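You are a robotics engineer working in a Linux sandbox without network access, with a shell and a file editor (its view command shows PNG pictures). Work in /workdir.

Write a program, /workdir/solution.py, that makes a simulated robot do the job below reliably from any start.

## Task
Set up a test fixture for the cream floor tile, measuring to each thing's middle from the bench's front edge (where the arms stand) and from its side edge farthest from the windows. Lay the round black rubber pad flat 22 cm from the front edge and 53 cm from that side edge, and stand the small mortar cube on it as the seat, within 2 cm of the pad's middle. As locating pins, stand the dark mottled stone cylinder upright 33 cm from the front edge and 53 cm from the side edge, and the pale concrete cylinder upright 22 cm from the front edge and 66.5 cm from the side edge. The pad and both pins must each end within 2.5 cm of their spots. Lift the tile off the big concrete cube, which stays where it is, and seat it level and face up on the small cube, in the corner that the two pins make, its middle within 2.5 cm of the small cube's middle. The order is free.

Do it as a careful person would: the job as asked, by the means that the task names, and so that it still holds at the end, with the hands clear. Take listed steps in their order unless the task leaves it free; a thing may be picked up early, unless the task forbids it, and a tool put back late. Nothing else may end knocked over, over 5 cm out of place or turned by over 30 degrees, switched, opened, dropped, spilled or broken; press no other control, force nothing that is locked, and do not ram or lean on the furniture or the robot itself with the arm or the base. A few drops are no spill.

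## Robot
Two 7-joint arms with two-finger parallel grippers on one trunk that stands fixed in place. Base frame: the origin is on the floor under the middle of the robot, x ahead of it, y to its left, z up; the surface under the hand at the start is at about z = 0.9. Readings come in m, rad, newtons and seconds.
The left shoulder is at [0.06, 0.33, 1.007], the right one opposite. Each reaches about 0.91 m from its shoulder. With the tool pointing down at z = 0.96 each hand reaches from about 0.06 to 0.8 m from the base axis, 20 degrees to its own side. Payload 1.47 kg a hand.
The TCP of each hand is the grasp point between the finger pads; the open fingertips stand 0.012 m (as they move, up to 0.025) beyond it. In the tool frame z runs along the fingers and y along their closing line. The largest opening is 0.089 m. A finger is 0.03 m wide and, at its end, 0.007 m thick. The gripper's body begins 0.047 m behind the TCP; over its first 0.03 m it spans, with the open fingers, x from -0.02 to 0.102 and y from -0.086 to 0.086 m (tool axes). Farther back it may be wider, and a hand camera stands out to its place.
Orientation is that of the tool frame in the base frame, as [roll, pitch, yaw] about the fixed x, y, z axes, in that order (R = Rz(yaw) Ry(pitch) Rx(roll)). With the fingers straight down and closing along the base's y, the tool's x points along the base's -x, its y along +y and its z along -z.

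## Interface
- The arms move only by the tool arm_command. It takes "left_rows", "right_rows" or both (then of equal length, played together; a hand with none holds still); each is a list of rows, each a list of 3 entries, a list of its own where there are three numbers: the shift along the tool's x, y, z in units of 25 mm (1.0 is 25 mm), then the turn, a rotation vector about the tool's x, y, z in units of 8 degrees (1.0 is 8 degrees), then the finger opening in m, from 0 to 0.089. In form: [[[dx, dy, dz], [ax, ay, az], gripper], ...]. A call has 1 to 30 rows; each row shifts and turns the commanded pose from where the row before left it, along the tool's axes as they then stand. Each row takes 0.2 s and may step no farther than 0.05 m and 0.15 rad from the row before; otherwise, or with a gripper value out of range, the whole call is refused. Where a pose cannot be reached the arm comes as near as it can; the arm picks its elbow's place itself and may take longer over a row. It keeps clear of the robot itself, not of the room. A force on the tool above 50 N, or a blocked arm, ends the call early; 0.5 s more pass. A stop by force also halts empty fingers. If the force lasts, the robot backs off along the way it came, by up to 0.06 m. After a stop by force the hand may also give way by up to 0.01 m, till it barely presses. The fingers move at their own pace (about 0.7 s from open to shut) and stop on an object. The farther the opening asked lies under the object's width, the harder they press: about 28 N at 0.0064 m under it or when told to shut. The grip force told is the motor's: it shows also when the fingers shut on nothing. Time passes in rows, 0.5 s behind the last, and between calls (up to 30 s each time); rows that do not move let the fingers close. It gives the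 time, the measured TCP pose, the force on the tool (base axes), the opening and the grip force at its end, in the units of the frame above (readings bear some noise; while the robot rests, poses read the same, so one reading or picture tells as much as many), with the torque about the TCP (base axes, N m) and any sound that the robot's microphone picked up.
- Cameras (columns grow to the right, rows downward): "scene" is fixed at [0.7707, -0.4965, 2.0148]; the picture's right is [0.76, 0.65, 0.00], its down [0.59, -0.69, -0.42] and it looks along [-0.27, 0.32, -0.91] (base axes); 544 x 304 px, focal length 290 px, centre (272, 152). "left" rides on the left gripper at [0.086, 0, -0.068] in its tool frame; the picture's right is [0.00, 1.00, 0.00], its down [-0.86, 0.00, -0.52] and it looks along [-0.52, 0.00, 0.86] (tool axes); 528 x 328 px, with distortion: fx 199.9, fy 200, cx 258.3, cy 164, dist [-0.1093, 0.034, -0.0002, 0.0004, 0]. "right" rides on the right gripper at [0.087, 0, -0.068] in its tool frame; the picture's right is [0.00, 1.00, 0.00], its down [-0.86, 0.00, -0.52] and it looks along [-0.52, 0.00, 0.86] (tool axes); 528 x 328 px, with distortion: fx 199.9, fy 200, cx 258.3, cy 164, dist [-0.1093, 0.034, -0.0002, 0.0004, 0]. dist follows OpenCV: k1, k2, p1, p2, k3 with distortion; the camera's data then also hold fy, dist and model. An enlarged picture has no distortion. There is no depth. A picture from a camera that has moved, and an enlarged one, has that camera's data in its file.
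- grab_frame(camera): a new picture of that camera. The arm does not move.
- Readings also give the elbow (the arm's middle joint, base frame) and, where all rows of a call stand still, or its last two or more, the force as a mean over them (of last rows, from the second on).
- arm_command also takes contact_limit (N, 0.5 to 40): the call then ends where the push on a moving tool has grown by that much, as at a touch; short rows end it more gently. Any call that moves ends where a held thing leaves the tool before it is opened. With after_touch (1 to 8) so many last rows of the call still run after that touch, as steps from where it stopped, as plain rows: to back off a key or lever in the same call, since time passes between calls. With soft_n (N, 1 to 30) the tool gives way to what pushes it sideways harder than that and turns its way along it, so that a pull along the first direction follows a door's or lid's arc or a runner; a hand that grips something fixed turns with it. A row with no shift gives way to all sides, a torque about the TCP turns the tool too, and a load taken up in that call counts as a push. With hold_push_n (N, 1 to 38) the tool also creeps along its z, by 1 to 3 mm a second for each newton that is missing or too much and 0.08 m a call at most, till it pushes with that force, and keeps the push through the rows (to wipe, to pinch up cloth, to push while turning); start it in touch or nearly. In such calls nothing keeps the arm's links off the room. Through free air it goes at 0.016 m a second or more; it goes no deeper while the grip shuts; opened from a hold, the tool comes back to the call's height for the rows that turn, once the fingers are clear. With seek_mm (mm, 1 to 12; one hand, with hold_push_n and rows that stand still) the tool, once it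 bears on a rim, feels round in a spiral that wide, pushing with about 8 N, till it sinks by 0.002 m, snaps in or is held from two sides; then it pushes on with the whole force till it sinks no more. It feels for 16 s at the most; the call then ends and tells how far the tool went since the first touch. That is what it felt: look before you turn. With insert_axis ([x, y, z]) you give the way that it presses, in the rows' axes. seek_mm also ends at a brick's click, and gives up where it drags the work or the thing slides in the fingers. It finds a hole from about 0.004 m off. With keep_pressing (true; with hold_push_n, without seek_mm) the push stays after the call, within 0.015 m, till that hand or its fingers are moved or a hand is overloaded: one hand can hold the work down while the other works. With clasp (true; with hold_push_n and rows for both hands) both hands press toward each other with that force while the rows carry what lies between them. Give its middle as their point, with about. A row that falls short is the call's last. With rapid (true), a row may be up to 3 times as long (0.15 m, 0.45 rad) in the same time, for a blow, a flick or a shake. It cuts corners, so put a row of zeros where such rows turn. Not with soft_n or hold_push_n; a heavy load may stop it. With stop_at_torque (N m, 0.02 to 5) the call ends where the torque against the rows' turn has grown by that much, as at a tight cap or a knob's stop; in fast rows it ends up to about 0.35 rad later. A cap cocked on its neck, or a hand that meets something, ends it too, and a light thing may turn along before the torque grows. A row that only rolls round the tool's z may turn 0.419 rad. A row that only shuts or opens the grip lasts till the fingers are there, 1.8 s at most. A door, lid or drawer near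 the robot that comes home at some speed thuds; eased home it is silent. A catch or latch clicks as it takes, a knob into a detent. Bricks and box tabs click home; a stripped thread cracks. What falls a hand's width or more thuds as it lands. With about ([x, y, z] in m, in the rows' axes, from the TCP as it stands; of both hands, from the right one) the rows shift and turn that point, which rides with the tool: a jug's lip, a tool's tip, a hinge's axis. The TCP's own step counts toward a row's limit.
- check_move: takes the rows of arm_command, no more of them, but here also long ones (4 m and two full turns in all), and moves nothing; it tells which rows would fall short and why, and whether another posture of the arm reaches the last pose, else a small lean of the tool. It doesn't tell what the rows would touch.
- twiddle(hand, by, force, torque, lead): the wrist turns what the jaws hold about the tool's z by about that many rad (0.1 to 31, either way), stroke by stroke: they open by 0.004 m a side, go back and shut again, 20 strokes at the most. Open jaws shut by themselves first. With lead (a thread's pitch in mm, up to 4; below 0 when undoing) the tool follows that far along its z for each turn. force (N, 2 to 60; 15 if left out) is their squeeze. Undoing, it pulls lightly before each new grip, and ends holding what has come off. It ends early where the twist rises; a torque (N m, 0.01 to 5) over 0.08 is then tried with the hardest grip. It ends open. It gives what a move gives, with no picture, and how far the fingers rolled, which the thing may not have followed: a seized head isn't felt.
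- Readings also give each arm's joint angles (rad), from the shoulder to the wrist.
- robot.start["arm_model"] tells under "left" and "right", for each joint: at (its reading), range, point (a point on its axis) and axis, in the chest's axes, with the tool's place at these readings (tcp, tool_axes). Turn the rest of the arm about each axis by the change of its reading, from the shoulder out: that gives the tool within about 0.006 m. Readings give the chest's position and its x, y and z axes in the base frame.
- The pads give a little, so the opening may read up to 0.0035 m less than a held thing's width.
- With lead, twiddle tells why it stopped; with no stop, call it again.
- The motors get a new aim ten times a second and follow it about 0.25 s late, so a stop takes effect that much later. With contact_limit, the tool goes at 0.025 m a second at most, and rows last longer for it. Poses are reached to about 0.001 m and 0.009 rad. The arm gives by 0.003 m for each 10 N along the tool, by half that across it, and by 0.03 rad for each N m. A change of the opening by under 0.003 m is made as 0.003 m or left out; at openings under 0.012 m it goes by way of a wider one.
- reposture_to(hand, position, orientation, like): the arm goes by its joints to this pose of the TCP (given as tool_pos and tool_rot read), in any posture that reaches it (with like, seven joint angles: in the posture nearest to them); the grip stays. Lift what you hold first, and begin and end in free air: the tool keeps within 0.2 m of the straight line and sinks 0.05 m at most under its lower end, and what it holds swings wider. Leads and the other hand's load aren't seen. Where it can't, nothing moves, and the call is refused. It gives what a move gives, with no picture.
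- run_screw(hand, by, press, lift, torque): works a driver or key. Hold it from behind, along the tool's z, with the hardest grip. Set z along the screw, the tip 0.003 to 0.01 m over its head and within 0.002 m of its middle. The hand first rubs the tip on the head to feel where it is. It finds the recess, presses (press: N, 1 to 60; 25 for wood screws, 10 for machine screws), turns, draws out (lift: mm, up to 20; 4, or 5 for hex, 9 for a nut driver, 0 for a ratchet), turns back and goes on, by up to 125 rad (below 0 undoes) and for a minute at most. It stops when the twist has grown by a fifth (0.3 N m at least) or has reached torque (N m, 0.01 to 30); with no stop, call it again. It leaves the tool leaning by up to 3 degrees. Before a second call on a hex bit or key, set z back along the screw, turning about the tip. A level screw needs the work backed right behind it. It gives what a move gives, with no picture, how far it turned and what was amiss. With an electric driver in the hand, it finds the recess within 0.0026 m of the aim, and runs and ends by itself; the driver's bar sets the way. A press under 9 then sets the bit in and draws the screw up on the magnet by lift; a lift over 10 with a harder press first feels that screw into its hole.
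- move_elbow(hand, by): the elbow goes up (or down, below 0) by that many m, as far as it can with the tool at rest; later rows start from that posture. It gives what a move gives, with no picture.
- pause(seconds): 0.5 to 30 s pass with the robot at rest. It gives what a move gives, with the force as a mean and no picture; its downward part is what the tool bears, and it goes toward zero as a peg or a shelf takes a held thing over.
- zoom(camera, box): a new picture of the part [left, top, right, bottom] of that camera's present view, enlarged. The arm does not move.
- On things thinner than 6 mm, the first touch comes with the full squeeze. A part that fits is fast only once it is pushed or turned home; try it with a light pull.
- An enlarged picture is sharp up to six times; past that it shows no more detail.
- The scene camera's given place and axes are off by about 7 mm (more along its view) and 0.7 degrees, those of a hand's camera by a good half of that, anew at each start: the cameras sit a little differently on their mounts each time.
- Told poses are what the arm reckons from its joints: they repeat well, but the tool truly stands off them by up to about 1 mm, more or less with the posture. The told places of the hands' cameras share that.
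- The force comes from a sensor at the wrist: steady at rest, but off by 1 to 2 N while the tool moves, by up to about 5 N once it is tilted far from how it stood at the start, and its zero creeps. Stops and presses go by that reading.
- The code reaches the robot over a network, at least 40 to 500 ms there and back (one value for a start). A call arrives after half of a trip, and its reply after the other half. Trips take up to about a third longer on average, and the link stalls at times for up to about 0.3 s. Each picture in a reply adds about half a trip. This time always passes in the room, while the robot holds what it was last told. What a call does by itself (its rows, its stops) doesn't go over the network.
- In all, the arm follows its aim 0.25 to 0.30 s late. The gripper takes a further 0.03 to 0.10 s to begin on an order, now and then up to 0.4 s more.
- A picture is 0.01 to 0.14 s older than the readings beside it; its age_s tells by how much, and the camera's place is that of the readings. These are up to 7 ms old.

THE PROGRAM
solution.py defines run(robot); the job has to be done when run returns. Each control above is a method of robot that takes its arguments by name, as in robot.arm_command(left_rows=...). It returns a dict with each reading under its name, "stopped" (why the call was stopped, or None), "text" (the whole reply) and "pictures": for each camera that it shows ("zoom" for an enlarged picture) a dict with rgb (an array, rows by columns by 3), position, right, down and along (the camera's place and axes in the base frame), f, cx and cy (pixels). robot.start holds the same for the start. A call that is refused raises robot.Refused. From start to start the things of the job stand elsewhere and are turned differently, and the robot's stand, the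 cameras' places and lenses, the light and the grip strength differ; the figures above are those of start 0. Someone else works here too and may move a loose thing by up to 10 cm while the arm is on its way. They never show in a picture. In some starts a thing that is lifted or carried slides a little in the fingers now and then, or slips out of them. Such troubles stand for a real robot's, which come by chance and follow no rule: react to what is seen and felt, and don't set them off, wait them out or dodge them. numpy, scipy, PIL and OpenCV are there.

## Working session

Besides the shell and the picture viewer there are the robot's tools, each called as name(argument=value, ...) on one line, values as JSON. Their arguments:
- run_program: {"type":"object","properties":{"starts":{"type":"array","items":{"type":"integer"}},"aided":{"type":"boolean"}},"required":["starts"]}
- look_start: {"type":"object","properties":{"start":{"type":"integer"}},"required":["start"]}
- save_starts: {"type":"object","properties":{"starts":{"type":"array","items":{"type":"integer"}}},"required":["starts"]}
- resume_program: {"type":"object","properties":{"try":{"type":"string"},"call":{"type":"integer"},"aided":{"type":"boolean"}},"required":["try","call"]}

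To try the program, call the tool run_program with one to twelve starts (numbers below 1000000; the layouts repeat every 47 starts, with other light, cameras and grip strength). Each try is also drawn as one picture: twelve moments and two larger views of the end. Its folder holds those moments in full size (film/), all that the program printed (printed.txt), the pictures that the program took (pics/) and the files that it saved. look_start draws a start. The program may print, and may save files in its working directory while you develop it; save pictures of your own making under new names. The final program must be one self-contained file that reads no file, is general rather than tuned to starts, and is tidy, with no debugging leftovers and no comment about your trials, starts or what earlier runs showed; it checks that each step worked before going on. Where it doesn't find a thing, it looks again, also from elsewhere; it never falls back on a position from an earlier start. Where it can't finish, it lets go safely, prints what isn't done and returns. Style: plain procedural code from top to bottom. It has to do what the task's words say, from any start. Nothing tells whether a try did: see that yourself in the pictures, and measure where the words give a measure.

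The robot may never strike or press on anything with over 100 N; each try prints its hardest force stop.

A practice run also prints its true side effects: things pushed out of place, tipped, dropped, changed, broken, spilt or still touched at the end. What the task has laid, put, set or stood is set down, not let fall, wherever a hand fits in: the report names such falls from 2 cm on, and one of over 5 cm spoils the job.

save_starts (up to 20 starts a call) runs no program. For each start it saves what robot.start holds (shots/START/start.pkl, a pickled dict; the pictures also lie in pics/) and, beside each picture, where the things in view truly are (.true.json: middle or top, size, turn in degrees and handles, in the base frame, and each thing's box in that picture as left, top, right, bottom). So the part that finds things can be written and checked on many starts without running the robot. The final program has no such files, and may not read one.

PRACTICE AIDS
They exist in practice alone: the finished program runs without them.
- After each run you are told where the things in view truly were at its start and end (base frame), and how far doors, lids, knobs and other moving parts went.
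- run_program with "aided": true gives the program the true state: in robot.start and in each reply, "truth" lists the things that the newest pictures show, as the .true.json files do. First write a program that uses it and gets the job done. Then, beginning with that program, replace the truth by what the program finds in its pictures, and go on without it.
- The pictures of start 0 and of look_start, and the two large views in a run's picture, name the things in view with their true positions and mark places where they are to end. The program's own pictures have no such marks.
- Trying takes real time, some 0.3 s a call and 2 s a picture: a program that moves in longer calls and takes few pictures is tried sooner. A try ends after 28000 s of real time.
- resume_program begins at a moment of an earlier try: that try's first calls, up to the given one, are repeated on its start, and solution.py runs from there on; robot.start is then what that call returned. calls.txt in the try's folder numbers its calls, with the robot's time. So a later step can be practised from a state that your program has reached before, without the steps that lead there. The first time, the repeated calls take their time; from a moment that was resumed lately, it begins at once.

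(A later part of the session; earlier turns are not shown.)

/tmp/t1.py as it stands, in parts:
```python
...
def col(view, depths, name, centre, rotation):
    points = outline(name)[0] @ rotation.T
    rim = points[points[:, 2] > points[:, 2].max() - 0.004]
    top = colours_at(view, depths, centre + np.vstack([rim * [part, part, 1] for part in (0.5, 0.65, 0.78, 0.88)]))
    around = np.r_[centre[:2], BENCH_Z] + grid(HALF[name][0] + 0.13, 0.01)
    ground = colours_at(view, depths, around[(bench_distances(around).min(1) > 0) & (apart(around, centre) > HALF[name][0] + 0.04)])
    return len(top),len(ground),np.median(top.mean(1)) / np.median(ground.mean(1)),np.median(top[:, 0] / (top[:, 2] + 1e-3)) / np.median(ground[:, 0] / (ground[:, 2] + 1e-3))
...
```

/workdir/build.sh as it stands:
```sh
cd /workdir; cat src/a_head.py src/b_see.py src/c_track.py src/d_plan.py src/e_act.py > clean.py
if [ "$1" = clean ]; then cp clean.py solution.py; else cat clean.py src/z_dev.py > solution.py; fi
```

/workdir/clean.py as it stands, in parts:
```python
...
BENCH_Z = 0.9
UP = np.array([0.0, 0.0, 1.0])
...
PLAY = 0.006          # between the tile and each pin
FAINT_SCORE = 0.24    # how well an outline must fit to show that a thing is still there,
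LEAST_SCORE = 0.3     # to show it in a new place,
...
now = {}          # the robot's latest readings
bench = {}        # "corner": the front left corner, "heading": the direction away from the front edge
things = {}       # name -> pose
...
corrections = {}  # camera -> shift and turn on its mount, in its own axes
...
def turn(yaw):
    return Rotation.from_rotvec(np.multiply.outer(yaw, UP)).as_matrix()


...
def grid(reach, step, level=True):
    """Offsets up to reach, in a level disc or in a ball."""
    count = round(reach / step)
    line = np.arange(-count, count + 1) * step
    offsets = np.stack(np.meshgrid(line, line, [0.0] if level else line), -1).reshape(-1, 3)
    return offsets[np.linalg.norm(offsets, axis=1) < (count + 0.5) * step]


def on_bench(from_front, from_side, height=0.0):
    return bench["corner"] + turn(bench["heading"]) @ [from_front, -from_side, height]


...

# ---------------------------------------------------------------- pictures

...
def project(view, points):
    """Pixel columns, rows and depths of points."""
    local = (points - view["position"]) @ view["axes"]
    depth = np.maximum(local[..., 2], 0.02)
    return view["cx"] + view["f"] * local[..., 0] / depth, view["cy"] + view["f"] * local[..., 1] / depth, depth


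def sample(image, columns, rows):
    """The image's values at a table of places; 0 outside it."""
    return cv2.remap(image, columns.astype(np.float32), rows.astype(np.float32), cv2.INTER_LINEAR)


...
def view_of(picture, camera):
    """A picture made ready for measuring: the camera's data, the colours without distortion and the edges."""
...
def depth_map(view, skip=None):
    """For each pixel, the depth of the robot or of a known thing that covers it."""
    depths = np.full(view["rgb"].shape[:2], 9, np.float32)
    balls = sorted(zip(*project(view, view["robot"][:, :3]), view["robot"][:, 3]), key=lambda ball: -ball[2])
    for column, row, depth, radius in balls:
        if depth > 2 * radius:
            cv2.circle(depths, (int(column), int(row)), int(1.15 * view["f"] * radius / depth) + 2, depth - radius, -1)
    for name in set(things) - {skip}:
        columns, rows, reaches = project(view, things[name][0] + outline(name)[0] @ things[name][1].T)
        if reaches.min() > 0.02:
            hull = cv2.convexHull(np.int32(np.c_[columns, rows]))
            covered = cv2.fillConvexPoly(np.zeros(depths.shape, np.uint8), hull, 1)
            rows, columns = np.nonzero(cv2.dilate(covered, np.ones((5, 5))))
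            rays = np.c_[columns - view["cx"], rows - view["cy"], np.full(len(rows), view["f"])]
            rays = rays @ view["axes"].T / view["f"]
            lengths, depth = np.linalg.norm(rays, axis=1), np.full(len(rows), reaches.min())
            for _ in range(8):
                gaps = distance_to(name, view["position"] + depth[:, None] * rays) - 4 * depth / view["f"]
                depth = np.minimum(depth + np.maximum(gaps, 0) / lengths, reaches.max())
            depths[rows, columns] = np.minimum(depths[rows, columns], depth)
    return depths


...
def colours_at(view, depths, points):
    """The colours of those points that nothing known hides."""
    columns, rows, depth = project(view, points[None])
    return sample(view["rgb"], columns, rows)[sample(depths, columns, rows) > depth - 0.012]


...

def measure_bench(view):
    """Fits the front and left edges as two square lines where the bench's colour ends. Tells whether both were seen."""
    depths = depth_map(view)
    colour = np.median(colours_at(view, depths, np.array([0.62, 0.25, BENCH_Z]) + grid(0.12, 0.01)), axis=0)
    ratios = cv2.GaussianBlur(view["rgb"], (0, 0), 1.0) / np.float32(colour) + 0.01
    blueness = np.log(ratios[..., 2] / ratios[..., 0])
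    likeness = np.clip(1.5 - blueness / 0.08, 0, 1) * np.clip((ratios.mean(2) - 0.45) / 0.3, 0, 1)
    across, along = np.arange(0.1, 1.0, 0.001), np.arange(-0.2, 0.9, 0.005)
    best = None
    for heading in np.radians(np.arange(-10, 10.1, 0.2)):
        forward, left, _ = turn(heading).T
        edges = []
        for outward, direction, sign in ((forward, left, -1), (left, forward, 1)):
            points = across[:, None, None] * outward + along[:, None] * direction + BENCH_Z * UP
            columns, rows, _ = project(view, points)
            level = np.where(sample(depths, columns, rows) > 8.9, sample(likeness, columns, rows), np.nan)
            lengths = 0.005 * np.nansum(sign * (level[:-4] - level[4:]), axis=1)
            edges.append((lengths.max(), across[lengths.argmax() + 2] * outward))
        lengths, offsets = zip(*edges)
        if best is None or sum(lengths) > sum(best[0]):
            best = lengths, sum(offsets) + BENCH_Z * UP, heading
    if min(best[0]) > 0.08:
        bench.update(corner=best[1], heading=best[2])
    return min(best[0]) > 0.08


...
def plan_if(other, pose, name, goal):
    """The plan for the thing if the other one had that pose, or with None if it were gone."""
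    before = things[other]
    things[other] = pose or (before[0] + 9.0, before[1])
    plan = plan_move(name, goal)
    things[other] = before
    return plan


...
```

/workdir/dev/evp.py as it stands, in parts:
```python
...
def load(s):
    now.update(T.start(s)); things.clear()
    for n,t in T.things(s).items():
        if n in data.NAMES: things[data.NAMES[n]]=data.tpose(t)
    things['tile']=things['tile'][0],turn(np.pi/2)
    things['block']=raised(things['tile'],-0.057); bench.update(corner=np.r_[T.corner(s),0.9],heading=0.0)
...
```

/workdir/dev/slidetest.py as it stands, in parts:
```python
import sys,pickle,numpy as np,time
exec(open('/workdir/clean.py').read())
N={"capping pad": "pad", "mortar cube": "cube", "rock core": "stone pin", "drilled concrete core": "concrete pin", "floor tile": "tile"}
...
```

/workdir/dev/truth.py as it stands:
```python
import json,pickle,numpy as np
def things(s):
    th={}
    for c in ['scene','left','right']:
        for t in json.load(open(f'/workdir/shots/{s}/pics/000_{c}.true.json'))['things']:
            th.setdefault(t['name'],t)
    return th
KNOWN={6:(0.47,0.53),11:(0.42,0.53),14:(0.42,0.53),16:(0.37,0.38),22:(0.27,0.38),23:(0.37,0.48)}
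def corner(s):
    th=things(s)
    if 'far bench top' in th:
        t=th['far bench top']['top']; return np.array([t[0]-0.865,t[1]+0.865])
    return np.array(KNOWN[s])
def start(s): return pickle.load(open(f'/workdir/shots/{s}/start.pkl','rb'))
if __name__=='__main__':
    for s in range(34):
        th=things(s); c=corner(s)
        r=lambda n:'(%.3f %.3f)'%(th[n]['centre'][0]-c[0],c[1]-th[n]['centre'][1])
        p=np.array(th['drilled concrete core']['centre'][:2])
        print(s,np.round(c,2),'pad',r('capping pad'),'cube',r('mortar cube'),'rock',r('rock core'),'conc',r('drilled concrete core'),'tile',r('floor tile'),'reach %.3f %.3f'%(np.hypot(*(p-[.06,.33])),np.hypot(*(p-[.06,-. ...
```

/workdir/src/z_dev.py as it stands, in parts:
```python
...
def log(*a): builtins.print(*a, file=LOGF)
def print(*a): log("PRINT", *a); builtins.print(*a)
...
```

run_program(starts=[64,65,67,68,69,70,71,72,73,74,75,76], aided=true)

```text
start 64: the program ran to its end; ended at 312 s after 204 calls; force stops 0; side effects: none; picture: runs/022_start64/film.png
truly, at the start (base frame, m): capping pad middle [0.52, 0.268, 0.906], turned -90.0 degrees; far bench top top [1.285, -0.385, 0.9], turned -90.0 degrees; mortar cube middle [0.63, 0.219, 0.925], turned -68.0 degrees; rock core middle [0.527, -0.089, 0.95], turned 102.0 degrees; drilled concrete core middle [0.819, -0.35, 0.95], turned 77.0 degrees; floor tile middle [0.6, -0.372, 1.007], turned -90.0 degrees; concrete cube middle [0.6, -0.372, 0.95], turned -90.0 degrees
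truly, at the end (base frame, m): capping pad middle [0.641, -0.05, 0.906], turned -86.0 degrees; mortar cube middle [0.642, -0.048, 0.938], turned -120.0 degrees; rock core middle [0.75, -0.049, 0.95], turned 102.0 degrees; drilled concrete core middle [0.641, -0.184, 0.95], turned 168.0 degrees; floor tile middle [0.643, -0.051, 0.97], turned -89.0 degrees
truly, parts that move: far bench front first drawer slides from 0 (shut) to 380 (open) mm: 0 at the start, 0 to 0 on the way, 0 at the end; far bench front second drawer slides from 0 (shut) to 380 (open) mm: 0 at the start, 0 to 0 on the way, 0 at the end
The fixture is set up.

start 65: the program ran to its end; ended at 390 s after 260 calls; force stops 0; side effects: none; picture: runs/022_start65/film.png
truly, at the start (base frame, m): capping pad middle [0.523, 0.255, 0.906], turned -126.0 degrees; mortar cube middle [0.656, 0.194, 0.925], turned 46.0 degrees; rock core middle [0.469, -0.061, 0.95], turned -97.0 degrees; drilled concrete core middle [0.84, 0.004, 0.95], turned 78.0 degrees; floor tile middle [0.623, -0.39, 1.007], turned -90.0 degrees; concrete cube middle [0.623, -0.39, 0.95], turned -90.0 degrees
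truly, at the end (base frame, m): capping pad middle [0.645, -0.053, 0.906], turned -127.0 degrees; far bench top top [1.285, -0.385, 0.9], turned -90.0 degrees; mortar cube middle [0.645, -0.054, 0.938], turned 60.0 degrees; rock core middle [0.751, -0.052, 0.95], turned -112.0 degrees; drilled concrete core middle [0.645, -0.185, 0.95], turned 153.0 degrees; floor tile middle [0.643, -0.054, 0.97], turned -90.0 degrees
truly, parts that move: far bench front first drawer slides from 0 (shut) to 380 (open) mm: 0 at the start, 0 to 0 on the way, 0 at the end; far bench front second drawer slides from 0 (shut) to 380 (open) mm: 0 at the start, 0 to 0 on the way, 0 at the end
The fixture is set up.

start 67: the program ran to its end; ended at 348 s after 204 calls; force stops 0; side effects: none; picture: runs/022_start67/film.png
truly, at the start (base frame, m): capping pad middle [0.505, 0.25, 0.906], turned -90.0 degrees; far bench top top [1.285, -0.385, 0.9], turned -90.0 degrees; mortar cube middle [0.665, 0.187, 0.925], turned -135.0 degrees; rock core middle [0.452, 0.025, 0.95], turned -116.0 degrees; drilled concrete core middle [0.747, -0.267, 0.95], turned 69.0 degrees; floor tile middle [0.585, -0.39, 1.007], turned -90.0 degrees; concrete cube middle [0.585, -0.39, 0.95], turned -90.0 degrees
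truly, at the end (base frame, m): capping pad middle [0.645, -0.05, 0.906], turned -86.0 degrees; mortar cube middle [0.643, -0.05, 0.938], turned -120.0 degrees; rock core middle [0.754, -0.05, 0.95], turned -145.0 degrees; drilled concrete core middle [0.645, -0.184, 0.95], turned 158.0 degrees; floor tile middle [0.647, -0.051, 0.97], turned -89.0 degrees
truly, parts that move: far bench front first drawer slides from 0 (shut) to 380 (open) mm: 0 at the start, 0 to 0 on the way, 0 at the end; far bench front second drawer slides from 0 (shut) to 380 (open) mm: 0 at the start, 0 to 0 on the way, 0 at the end
The stone pin has slipped.
The fixture is set up.

start 68: the program ran to its end; ended at 346 s after 219 calls; force stops 0; side effects: none; picture: runs/022_start68/film.png
truly, at the start (base frame, m): capping pad middle [0.511, 0.297, 0.906], turned 49.0 degrees; mortar cube middle [0.656, 0.238, 0.925], turned -2.0 degrees; rock core middle [0.493, -0.04, 0.95], turned -113.0 degrees; drilled concrete core middle [0.855, -0.022, 0.95], turned 168.0 degrees; floor tile middle [0.564, -0.34, 1.007], turned -90.0 degrees; concrete cube middle [0.564, -0.34, 0.95], turned -90.0 degrees
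truly, at the end (base frame, m): capping pad middle [0.643, 0.001, 0.906], turned 54.0 degrees; mortar cube middle [0.645, 0.001, 0.938], turned -30.0 degrees; rock core middle [0.75, 0.002, 0.95], turned -111.0 degrees; drilled concrete core middle [0.643, -0.135, 0.95], turned -116.0 degrees; floor tile middle [0.64, -0.003, 0.97], turned -90.0 degrees
truly, parts that move: far bench front first drawer slides from 0 (shut) to 380 (open) mm: 0 at the start, 0 to 0 on the way, 0 at the end; far bench front second drawer slides from 0 (shut) to 380 (open) mm: 0 at the start, 0 to 0 on the way, 0 at the end
The fixture is set up.

start 69: the program ran to its end; ended at 415 s after 230 calls; force stops 0; side effects: none; picture: runs/022_start69/film.png
truly, at the start (base frame, m): capping pad middle [0.392, 0.149, 0.906], turned -6.0 degrees; far bench top top [1.135, -0.485, 0.9], turned -90.0 degrees; mortar cube middle [0.494, 0.115, 0.925], turned -9.0 degrees; rock core middle [0.341, -0.142, 0.95], turned 36.0 degrees; drilled concrete core middle [0.901, -0.201, 0.95], turned 136.0 degrees; floor tile middle [0.44, -0.49, 1.007], turned -90.0 degrees; concrete cube middle [0.44, -0.49, 0.95], turned -90.0 degrees; far bench front first drawer middle [0.46, 0.065, 0.769], slid to 0.0 (shut 0.0, open 0.38)
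truly, at the end (base frame, m): capping pad middle [0.495, -0.152, 0.906], turned -4.0 degrees; far bench top top [1.135, -0.485, 0.9], turned -90.0 degrees; mortar cube middle [0.497, -0.152, 0.938], turned -45.0 degrees; rock core middle [0.603, -0.154, 0.95], turned 21.0 degrees; drilled concrete core middle [0.496, -0.285, 0.95], turned -178.0 degrees; floor tile middle [0.494, -0.154, 0.97], turned -90.0 degrees; concrete cube middle [0.44, -0.49, 0.95], turned -90.0 degrees
truly, parts that move: far bench front first drawer slides from 0 (shut) to 380 (open) mm: 0 at the start, 0 to 0 on the way, 0 at the end; far bench front second drawer slides from 0 (shut) to 380 (open) mm: 0 at the start, 0 to 0 on the way, 0 at the end
The fixture is set up.

start 70: the program ran to its end; ended at 335 s after 208 calls; force stops 0; side effects: none; picture: runs/022_start70/film.png
truly, at the start (base frame, m): capping pad middle [0.489, 0.266, 0.906], turned 2.0 degrees; far bench top top [1.235, -0.385, 0.9], turned -90.0 degrees; mortar cube middle [0.599, 0.2, 0.925], turned -90.0 degrees; rock core middle [0.564, 0.063, 0.95], turned -56.0 degrees; drilled concrete core middle [0.88, -0.274, 0.95], turned 45.0 degrees; floor tile middle [0.519, -0.39, 1.007], turned -90.0 degrees; concrete cube middle [0.519, -0.39, 0.95], turned -90.0 degrees
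truly, at the end (base frame, m): capping pad middle [0.593, -0.052, 0.906], turned 1.0 degrees; mortar cube middle [0.593, -0.051, 0.938], turned -120.0 degrees; rock core middle [0.704, -0.05, 0.95], turned -55.0 degrees; drilled concrete core middle [0.594, -0.188, 0.95], turned 136.0 degrees; floor tile middle [0.595, -0.053, 0.97], turned -90.0 degrees; concrete cube middle [0.519, -0.39, 0.95], turned -90.0 degrees
truly, parts that move: far bench front first drawer slides from 0 (shut) to 380 (open) mm: 0 at the start, 0 to 0 on the way, 0 at the end; far bench front second drawer slides from 0 (shut) to 380 (open) mm: 0 at the start, 0 to 0 on the way, 0 at the end
The fixture is set up.

start 71: the program ran to its end; ended at 340 s after 201 calls; force stops 0; side effects: none; picture: runs/022_start71/film.png
truly, at the start (base frame, m): capping pad middle [0.514, 0.295, 0.906], turned -175.0 degrees; far bench top top [1.285, -0.335, 0.9], turned -90.0 degrees; mortar cube middle [0.647, 0.23, 0.925], turned -18.0 degrees; rock core middle [0.506, 0.118, 0.95], turned 92.0 degrees; drilled concrete core middle [0.845, -0.333, 0.95], turned 155.0 degrees; floor tile middle [0.573, -0.34, 1.007], turned -90.0 degrees; concrete cube middle [0.573, -0.34, 0.95], turned -90.0 degrees
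truly, at the end (base frame, m): capping pad middle [0.557, 0.002, 0.906], turned -170.0 degrees; far bench top top [1.285, -0.335, 0.9], turned -90.0 degrees; mortar cube middle [0.556, 0.003, 0.938], turned -45.0 degrees; rock core middle [0.666, 0.002, 0.95], turned 93.0 degrees; drilled concrete core middle [0.556, -0.132, 0.95], turned -115.0 degrees; floor tile middle [0.558, -0.001, 0.97], turned -90.0 degrees
truly, parts that move: far bench front first drawer slides from 0 (shut) to 380 (open) mm: 0 at the start, 0 to 0 on the way, 0 at the end; far bench front second drawer slides from 0 (shut) to 380 (open) mm: 0 at the start, 0 to 0 on the way, 0 at the end
The fixture is set up.

start 72: the program ran to its end; ended at 443 s after 237 calls; force stops 0; side effects: none; picture: runs/022_start72/film.png
truly, at the start (base frame, m): capping pad middle [0.568, 0.285, 0.906], turned -109.0 degrees; mortar cube middle [0.698, 0.25, 0.925], turned -90.0 degrees; rock core middle [0.548, -0.035, 0.95], turned -163.0 degrees; drilled concrete core middle [0.879, -0.34, 0.95], turned 79.0 degrees; floor tile middle [0.618, -0.34, 1.007], turned -90.0 degrees; concrete cube middle [0.618, -0.34, 0.95], turned -90.0 degrees
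truly, at the end (base frame, m): rock core middle [0.808, 0.001, 0.95], turned -163.0 degrees; drilled concrete core middle [0.695, -0.135, 0.95], turned 170.0 degrees; floor tile middle [0.698, -0.003, 0.97], turned -90.0 degrees
truly, parts that move: far bench front first drawer slides from 0 (shut) to 380 (open) mm: 0 at the start, 0 to 0 on the way, 0 at the end; far bench front second drawer slides from 0 (shut) to 380 (open) mm: 0 at the start, 0 to 0 on the way, 0 at the end
The fixture is set up.

start 73: the program ran to its end; ended at 392 s after 228 calls; force stops 0; side effects: none; picture: runs/022_start73/film.png
truly, at the start (base frame, m): capping pad middle [0.411, 0.487, 0.906], turned -77.0 degrees; far bench top top [1.185, -0.135, 0.9], turned -90.0 degrees; mortar cube middle [0.528, 0.45, 0.925], turned 138.0 degrees; rock core middle [0.382, 0.167, 0.95], turned -130.0 degrees; drilled concrete core middle [0.886, 0.202, 0.95], turned -38.0 degrees; floor tile middle [0.469, -0.14, 1.007], turned -90.0 degrees; concrete cube middle [0.469, -0.14, 0.95], turned -90.0 degrees; far bench front first drawer middle [0.51, 0.415, 0.769], slid to 0.0 (shut 0.0, open 0.38)
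truly, at the end (base frame, m): capping pad middle [0.541, 0.198, 0.906], turned -77.0 degrees; rock core middle [0.647, 0.201, 0.95], turned -115.0 degrees; drilled concrete core middle [0.541, 0.063, 0.95], turned -112.0 degrees; floor tile middle [0.538, 0.198, 0.97], turned -90.0 degrees; black plastic tray middle [0.51, -0.7, 0.95], turned -90.0 degrees
truly, parts that move: far bench front first drawer slides from 0 (shut) to 380 (open) mm: 0 at the start, 0 to 0 on the way, 0 at the end; far bench front second drawer slides from 0 (shut) to 380 (open) mm: 0 at the start, 0 to 0 on the way, 0 at the end
The fixture is set up.

start 74: the program ran to its end; ended at 309 s after 189 calls; force stops 0; side effects: none; picture: runs/022_start74/film.png
truly, at the start (base frame, m): capping pad middle [0.47, 0.33, 0.906], turned -90.0 degrees; far bench top top [1.235, -0.285, 0.9], turned -90.0 degrees; mortar cube middle [0.608, 0.287, 0.925], turned 1.0 degrees; rock core middle [0.538, 0.169, 0.95], turned -118.0 degrees; drilled concrete core middle [0.789, -0.305, 0.95], turned 153.0 degrees; floor tile middle [0.55, -0.31, 1.007], turned -90.0 degrees; concrete cube middle [0.55, -0.31, 0.95], turned -90.0 degrees
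truly, at the end (base frame, m): capping pad middle [0.593, 0.049, 0.906], turned -88.0 degrees; mortar cube middle [0.594, 0.049, 0.938], turned -45.0 degrees; rock core middle [0.703, 0.048, 0.95], turned -117.0 degrees; drilled concrete core middle [0.593, -0.086, 0.95], turned -117.0 degrees; floor tile middle [0.594, 0.046, 0.97], turned -90.0 degrees
truly, parts that move: far bench front first drawer slides from 0 (shut) to 380 (open) mm: 0 at the start, 0 to 0 on the way, 0 at the end; far bench front second drawer slides from 0 (shut) to 380 (open) mm: 0 at the start, 0 to 0 on the way, 0 at the end
The fixture is set up.

start 75: the program ran to its end; ended at 302 s after 184 calls; force stops 0; side effects: none; picture: runs/022_start75/film.png
truly, at the start (base frame, m): capping pad middle [0.495, 0.25, 0.906], turned -90.0 degrees; mortar cube middle [0.672, 0.181, 0.925], turned -102.0 degrees; rock core middle [0.592, 0.203, 0.95], turned -174.0 degrees; drilled concrete core middle [0.657, -0.261, 0.95], turned 8.0 degrees; floor tile middle [0.575, -0.39, 1.007], turned -90.0 degrees; concrete cube middle [0.575, -0.39, 0.95], turned -90.0 degrees
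truly, at the end (base frame, m): capping pad middle [0.643, -0.053, 0.906], turned -86.0 degrees; mortar cube middle [0.642, -0.052, 0.938], turned -120.0 degrees; rock core middle [0.754, -0.052, 0.95], turned 153.0 degrees; drilled concrete core middle [0.644, -0.186, 0.95], turned 83.0 degrees; floor tile middle [0.646, -0.053, 0.97], turned -90.0 degrees
truly, parts that move: far bench front first drawer slides from 0 (shut) to 380 (open) mm: 0 at the start, 0 to 0 on the way, 0 at the end; far bench front second drawer slides from 0 (shut) to 380 (open) mm: 0 at the start, 0 to 0 on the way, 0 at the end
The fixture is set up.

start 76: the program ran to its end; ended at 430 s after 281 calls; force stops 0; side effects: none; picture: runs/022_start76/film.png
truly, at the start (base frame, m): capping pad middle [0.538, 0.356, 0.906], turned 9.0 degrees; far bench top top [1.335, -0.285, 0.9], turned -90.0 degrees; mortar cube middle [0.698, 0.316, 0.925], turned -108.0 degrees; rock core middle [0.689, 0.172, 0.95], turned -1.0 degrees; drilled concrete core middle [0.915, 0.154, 0.95], turned 151.0 degrees; floor tile middle [0.627, -0.29, 1.007], turned -90.0 degrees; concrete cube middle [0.627, -0.29, 0.95], turned -90.0 degrees
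truly, at the end (base frame, m): rock core middle [0.802, 0.05, 0.95], turned -1.0 degrees; drilled concrete core middle [0.691, -0.085, 0.95], turned 176.0 degrees; floor tile middle [0.693, 0.047, 0.97], turned -91.0 degrees
truly, parts that move: far bench front first drawer slides from 0 (shut) to 380 (open) mm: 0 at the start, 0 to 0 on the way, 0 at the end; far bench front second drawer slides from 0 (shut) to 380 (open) mm: 0 at the start, 0 to 0 on the way, 0 at the end
The stone pin has slipped.
The concrete pin has slipped.
The fixture is set up.
```

```bash
cd /workdir && sed -n 1,14p runs/022_start71/log.txt | cut -c1-200; cat > dev/benchcheck.py <<'E'
import sys,re; sys.path.insert(0,'/workdir/dev')
import truth as T, numpy as np
for r in sys.argv[1:]:
    s=int(r.split('start')[1])%47
    if s>33: continue
    out=[]
    for m in re.finditer(r"bench (\w+) \{'corner': array\(\[(.*?)\]\), 'heading': np.float64\((.*?)\)",open(r+'/log.txt').read()):
        c=np.array(list(map(float,m.group(2).split(','))))[:2]; h=float(m.group(3))
        p=c+np.array([[np.cos(h),-np.sin(h)],[np.sin(h),np.cos(h)]])@[0.22,-0.53]
        out.append((m.group(1)[0],(1000*(p-T.corner(s)-[0.22,-0.53])).round().astype(int).tolist(),round(np.degrees(h),1)))
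    if any(max(map(abs,o[1]))>8 or o[0]=='F' for o in out): print(r,out)
E
python3 dev/benchcheck.py runs/01[1-6]* runs/02*; python3 dev/show.py 022_start71 0 1 2 3
```

```text
   c1 t3.2 left [0.28 0.6  1.25] z350 err [-0.  0.  0.] 0.3 F [0.4, -0.1, -0.1] o 0.0888 0.1 
   c2 t6.6 right [ 0.279 -0.6    1.25 ] z350 err [-1. -0.  0.] 0.2 F [0.0, 0.1, -0.1] o 0.0888 0.0 
   c3 t9.3 left [0.421 0.33  1.191] z291 err [1. 0. 1.] 0.2 F [0.0, 0.2, 0.2] o 0.0888 0.1 
  view #0 left c4
 calibrated left [-2.3 -2.   2.7  0.6 -0.2  1.1]
 bench True {'corner': array([0.419, 0.532, 0.9  ]), 'heading': np.float64(-6.200655107570901e-16)}
   c5 t13.3 left [170, 220] z291 err [-0. -1.  1.] 0.3 F [0.2, 0.0, 0.0] o 0.0888 0.2 
  view #1 left c6
 bench True {'corner': array([0.336, 0.532, 0.9  ]), 'heading': np.float64(-6.200655107570901e-16)}
   c7 t17.1 left [-57, -68] z350 err [-1.  0.  0.] 0.2 F [0.3, -0.3, 0.1] o 0.0888 0.0 
  view #2 scene c8
 FIND tile
     see tile 0.52/1.00 [262, 871]  ERR [25.  1.  0.] 
  view #3 scene c9
runs/020_start127 [('T', [8, 1], np.float64(0.6)), ('T', [10, -1], np.float64(0.6))]
runs/022_start71 [('T', [-1, 2], np.float64(-0.0)), ('T', [-84, 2], np.float64(-0.0))]
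```

View /tmp/show.png

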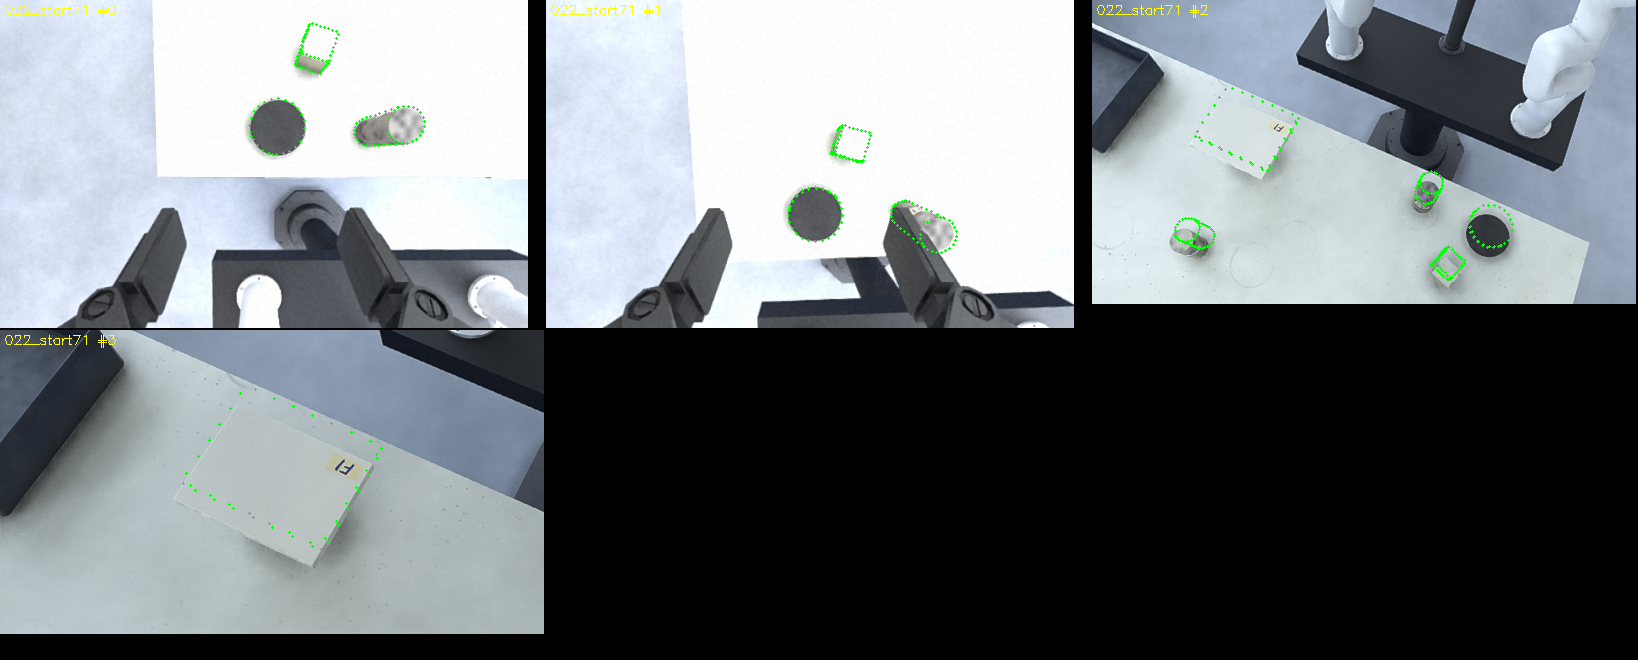

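```bash
cd /workdir && cat > dev/benchdata.py <<'E'
# collects the survey's views of all runs into one small file
import sys,pickle,glob; sys.path.insert(0,'/workdir/dev')
import truth as T, numpy as np, os
D=pickle.load(open('/workdir/dev/bench.pkl','rb')) if os.path.exists('/workdir/dev/bench.pkl') else {}
for r in sorted(glob.glob('/workdir/runs/0*')):
    n=int(os.path.basename(r)[:3]); s=int(r.split('start')[1])%47
    if r in D or n<11 or n in (17,18,19) or s>33 or not os.path.exists(r+'/log.pkl'): continue
    L=pickle.load(open(r+'/log.pkl','rb')); kinds=[list(v['pictures'])[0] for v in L]
    if 'right' not in kinds: continue
    cal=next((v['corrections'] for v in L if 'scene' in v['corrections']),None)
    if cal is None: continue
    sc=kinds.index('scene'); idx=list(range(sc+1))+[kinds.index('right')]
    known=next(v['known'] for v in L if 'scene' in v['corrections'])
    D[r]=dict(views=[(kinds[i],L[i]) for i in idx],cal=cal,corner=T.corner(s),known=known)
pickle.dump(D,open('/workdir/dev/bench.pkl','wb')); print(len(D))
E
python3 dev/benchdata.py; cat > dev/bencheval.py <<'E'
import sys,pickle,numpy as np
exec(open('/workdir/clean.py').read())
from multiprocessing import Pool
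D=pickle.load(open('/workdir/dev/bench.pkl','rb'))
def fit(view):
    depths = depth_map(view)
    colour = np.median(colours_at(view, depths, np.array([0.62, 0.0, BENCH_Z]) + grid(0.3, 0.02)*[0.4,1,0]), axis=0)
    ratios = cv2.GaussianBlur(view["rgb"], (0, 0), 1.0) / np.float32(colour) + 0.01
    blueness = np.log(ratios[..., 2] / ratios[..., 0])
    likeness = np.clip(1.5 - blueness / 0.08, 0, 1) * np.clip((ratios.mean(2) - 0.45) / 0.3, 0, 1)
    across, along = np.arange(0.1, 1.0, 0.001), np.arange(-0.6, 0.9, 0.005)
    best = None
    for heading in np.radians(np.arange(-3, 3.1, 0.2)):
        forward, left, _ = turn(heading).T
        edges = []
        for outward, direction, sign in ((forward, left, -1), (left, forward, 1)):
            points = across[:, None, None] * outward + along[:, None] * direction + BENCH_Z * UP
            columns, rows, _ = project(view, points)
            level = np.where(sample(depths, columns, rows) > 8.9, sample(likeness, columns, rows), np.nan)
            lengths = 0.005 * np.nansum(sign * (level[:-4] - level[4:]), axis=1)
            edges.append((lengths.max(), across[lengths.argmax() + 2] * outward))
        lengths, offsets = zip(*edges)
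        if best is None or sum(lengths) > sum(best[0]):
            best = lengths, sum(offsets) + BENCH_Z * UP, heading
    return best,colour
def one(r):
    d=D[r]; out=[]
    for cam,v in d['views']+[('raw',d['views'][-2][1])]:
        now.clear(); now.update(v); things.clear(); corrections.clear()
        if cam!='raw': corrections.update(d['cal']); things.update(d['known'])
        cam2=cam.replace('raw','scene')
        (l,c,h),col=fit(view_of(v['pictures'][cam2],cam2))
        p=c+turn(h)@[0.22,-0.53,0]
        out.append((cam,*(1000*(p[:2]-d['corner']-[0.22,-0.53])),np.degrees(h),*l,col.mean()))
    return out
if __name__=='__main__':
    R=dict(zip(D,Pool(6).map(one,list(D))))
    np.set_printoptions(suppress=True,linewidth=200)
    for k,name in ((0,'left0'),(-4,'left1'),(-3,'scene'),(-2,'right'),(-1,'raw')):
        a=np.array([R[r][k][1:] for r in R])
        print(name); 
        for j,t in enumerate(('ex','ey','head','lenF','lenS','bright')):
            if name!='right' or t not in('ey','lenS'): print('   ',t,np.percentile(a[:,j],[0,2,10,50,90,98,100]).round(2))
        print('    bad:',[(r[-11:],np.round(R[r][k][1:],2).tolist()) for r in R if abs(R[r][k][1])>(35 if k==-1 else 14) or name!='right' and abs(R[r][k][2])>(35 if k==-1 else 14)][:6])
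E
nproc; time python3 dev/bencheval.py
```

```text
69
2
left0
    ex [-2.   -1.69  0.    2.    4.03  6.34  8.02]
    ey [-3.52 -2.   -1.    0.93  3.14  4.18  4.77]
    head [-0.4  -0.33 -0.2   0.    0.4   0.6   0.6 ]
    lenF [0.31 0.35 0.42 0.57 0.65 0.67 0.68]
    lenS [0.03 0.18 0.21 0.26 0.39 0.41 0.41]
    bright [176.91 181.25 188.26 205.26 231.58 252.8  254.31]
    bad: []
left1
    ex [-84.    -1.37   1.     3.     6.     7.9    9.04]
    ey [-5.   -3.25 -1.78  0.    2.25  3.14  3.5 ]
    head [-0.4  -0.33 -0.2   0.    0.4   0.6   0.8 ]
    lenF [0.26 0.3  0.32 0.39 0.47 0.55 0.56]
    lenS [0.16 0.21 0.24 0.27 0.34 0.36 0.37]
    bright [167.8  171.71 180.67 203.33 227.22 241.53 254.31]
    bad: [('022_start71', [-84.0, 2.0, 0.0, 0.26, 0.26, 254.31])]
scene
    ex [-3.19 -2.82 -2.05  0.49  3.    4.    5.52]
    ey [-210.   -204.    -26.77    1.      5.76    6.98    7.05]
    head [-0.4  -0.4  -0.2   0.    0.2   0.53  0.6 ]
    lenF [0.45 0.47 0.53 0.67 0.79 0.84 0.92]
    lenS [0.01 0.03 0.04 0.24 0.31 0.35 0.36]
    bright [160.31 161.88 171.48 182.62 205.38 241.92 247.64]
    bad: [('/013_start4', [2.81, -171.79, -0.4, 0.6, 0.01, 183.36]), ('/013_start5', [3.43, -165.25, -0.2, 0.67, 0.03, 193.99]), ('014_start20', [-0.1, -110.47, -0.4, 0.72, 0.03, 197.04]), ('015_start31', [2.0, -204.0, 0.0, 0.69, 0.03, 166.87]), ('016_start31', [2.0, -204.0, 0.0, 0.68, 0.03, 166.98]), ('022_start68', [3.0, -156.0, 0.0, 0.75, 0.04, 178.04])]
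right
    ex [-3.14 -0.51  0.44  2.64  4.35  5.35  6.25]
    head [-0.4 -0.2 -0.2  0.   0.2  0.4  0.6]
    lenF [0.25 0.27 0.3  0.39 0.47 0.5  0.53]
    bright [150.61 158.44 177.54 200.42 218.71 231.24 237.67]
    bad: []
raw
    ex [-31.56 -18.8  -10.79  -0.14  10.    18.4   27.  ]
    ey [-301.92 -284.    -43.65   -4.     14.26   18.59   24.25]
    head [-1.   -0.6  -0.44  0.    0.6   0.93  1.2 ]
    lenF [0.45 0.47 0.54 0.67 0.79 0.85 0.9 ]
    lenS [0.02 0.03 0.04 0.24 0.32 0.34 0.35]
    bright [160.11 161.83 170.72 183.08 204.62 241.18 247.05]
    bad: [('/013_start4', [-7.53, -264.33, -1.0, 0.62, 0.02, 183.61]), ('/013_start5', [3.57, -162.75, 0.2, 0.66, 0.03, 193.19]), ('014_start20', [-0.84, -128.7, -0.6, 0.72, 0.03, 196.34]), ('015_start31', [10.0, -284.0, 0.0, 0.67, 0.04, 166.43]), ('016_start31', [10.0, -284.0, 0.0, 0.67, 0.03, 166.47]), ('022_start68', [2.58, -165.76, 0.2, 0.73, 0.04, 177.5])]
real	2m28.875s
user	4m30.286s
sys	0m19.760s
```

```bash
cd /workdir && python3 - <<'E'
p='src/b_see.py'; s=open(p).read()
s=s.replace('''def sample(image, columns, rows):
    """The image's values at a table of places; 0 outside it."""
    return cv2.remap(image, columns.astype(np.float32), rows.astype(np.float32), cv2.INTER_LINEAR)
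''','''def sample(image, columns, rows, outside=0):
    """The image's values at a table of places."""
    return cv2.remap(image, columns.astype(np.float32), rows.astype(np.float32), cv2.INTER_LINEAR, borderValue=outside)
''')
a=s.index('def measure_bench')
s=s[:a]+'''def bench_likeness(view):
    """For each pixel, how far it is as light and as warm as the bench; NaN where something known covers it."""
    depths = depth_map(view)
    colour = np.median(colours_at(view, depths, [0.62, 0, BENCH_Z] + grid(0.3, 0.02) * [0.4, 1, 0]), axis=0)
    ratios = cv2.GaussianBlur(view["rgb"], (0, 0), 1.0) / np.float32(colour) + 0.01
    blueness = np.log(ratios[..., 2] / ratios[..., 0])
    likeness = np.clip(1.5 - blueness / 0.08, 0, 1) * np.clip((ratios.mean(2) - 0.45) / 0.3, 0, 1)
    return np.where(depths < FAR, np.nan, likeness)


def measure_bench(views):
    """Fits the front and left edges as two square lines where the bench's colour ends in all the views together."""
    images = [bench_likeness(view) for view in views]
    across, along = np.arange(0.1, 1.0, 0.002), np.arange(-0.6, 0.9, 0.01)
    best = None
    for heading in np.radians(np.arange(-10, 10.1, 0.2)):
        forward, left, _ = turn(heading).T
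        edges = []
        for outward, direction, sign in ((forward, left, -1), (left, forward, 1)):
            points = across[:, None, None] * outward + along[:, None] * direction + BENCH_Z * UP
            level = np.hstack([sample(image, *project(view, points)[:2], np.nan) for view, image in zip(views, images)])
            lengths = 0.01 * np.nansum(sign * (level[:-4] - level[4:]), axis=1)
            edges.append((lengths.max(), across[lengths.argmax() + 2] * outward))
        lengths, offsets = zip(*edges)
        if best is None or sum(lengths) > sum(best[0]):
            best = lengths, sum(offsets) + BENCH_Z * UP, heading
    if min(best[0]) > 0.1:
        bench.update(corner=best[1], heading=best[2])
    return min(best[0]) > 0.1
'''
s=s.replace('np.full(view["rgb"].shape[:2], 9, np.float32)','np.full(view["rgb"].shape[:2], FAR, np.float32)')
open(p,'w').write(s)
p='src/a_head.py'; s=open(p).read()
s=s.replace('''FAINT_SCORE = 0.24 ''','''FAR = 9.0             # farther than anything in the room
FAINT_SCORE = 0.24 ''')
open(p,'w').write(s)
p='src/d_plan.py'; s=open(p).read()
s=s.replace('before[0] + 9.0','before[0] + FAR')
open(p,'w').write(s)
E
bash build.sh; cat > dev/bencheval2.py <<'E'
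import sys,pickle,numpy as np,time
exec(open('/workdir/clean.py').read())
from multiprocessing import Pool
D=pickle.load(open('/workdir/dev/bench.pkl','rb'))
def one(r):
    d=D[r]; views=[]; out=[]
    corrections.clear(); corrections.update(d['cal'])
    for cam,v in d['views']:
        now.clear(); now.update(v); views.append(view_of(v['pictures'][cam],cam))
    for k,vs in enumerate((views[:1],views)):
        things.clear(); bench.clear()
        if k: things.update(d['known'])
        t=time.process_time(); ok=measure_bench(vs)
        out.append([*(1000*(on_bench(0.22,0.53)[:2]-d['corner']-[0.22,-0.53])),np.degrees(bench['heading']),time.process_time()-t] if ok else [999]*4)
    return out
if __name__=='__main__':
    R=np.array(Pool(2).map(one,list(D)))
    np.set_printoptions(suppress=True,linewidth=200)
    for k in (0,1): print(np.percentile(R[:,k],[0,2,10,50,90,98,100],axis=0).T.round(1))
    print([(r,x.round(1).tolist()) for r,x in zip(D,R) if np.abs(x[:,:2]).max()>8])
E
OMP_NUM_THREADS=1 python3 dev/bencheval2.py
```

```text
[[-2.  -2.   0.   2.   4.4  6.   8. ]
 [-3.3 -2.2 -1.   0.6  4.1  4.6  4.7]
 [-0.4 -0.4 -0.2  0.2  0.4  0.6  0.6]
 [ 0.3  0.3  0.3  0.4  0.5  0.5  0.5]]
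[[-2.  -1.1 -0.   2.   4.   4.   4. ]
 [-4.3 -3.3 -0.1  1.6  3.8  4.2  5.8]
 [-0.4 -0.2 -0.2 -0.   0.2  0.2  0.4]
 [ 0.8  0.9  0.9  1.   1.3  1.4  1.4]]
[('/workdir/runs/020_start127', [[8.0, 2.3, 0.6, 0.3], [4.0, 1.9, -0.2, 1.0]])]
```

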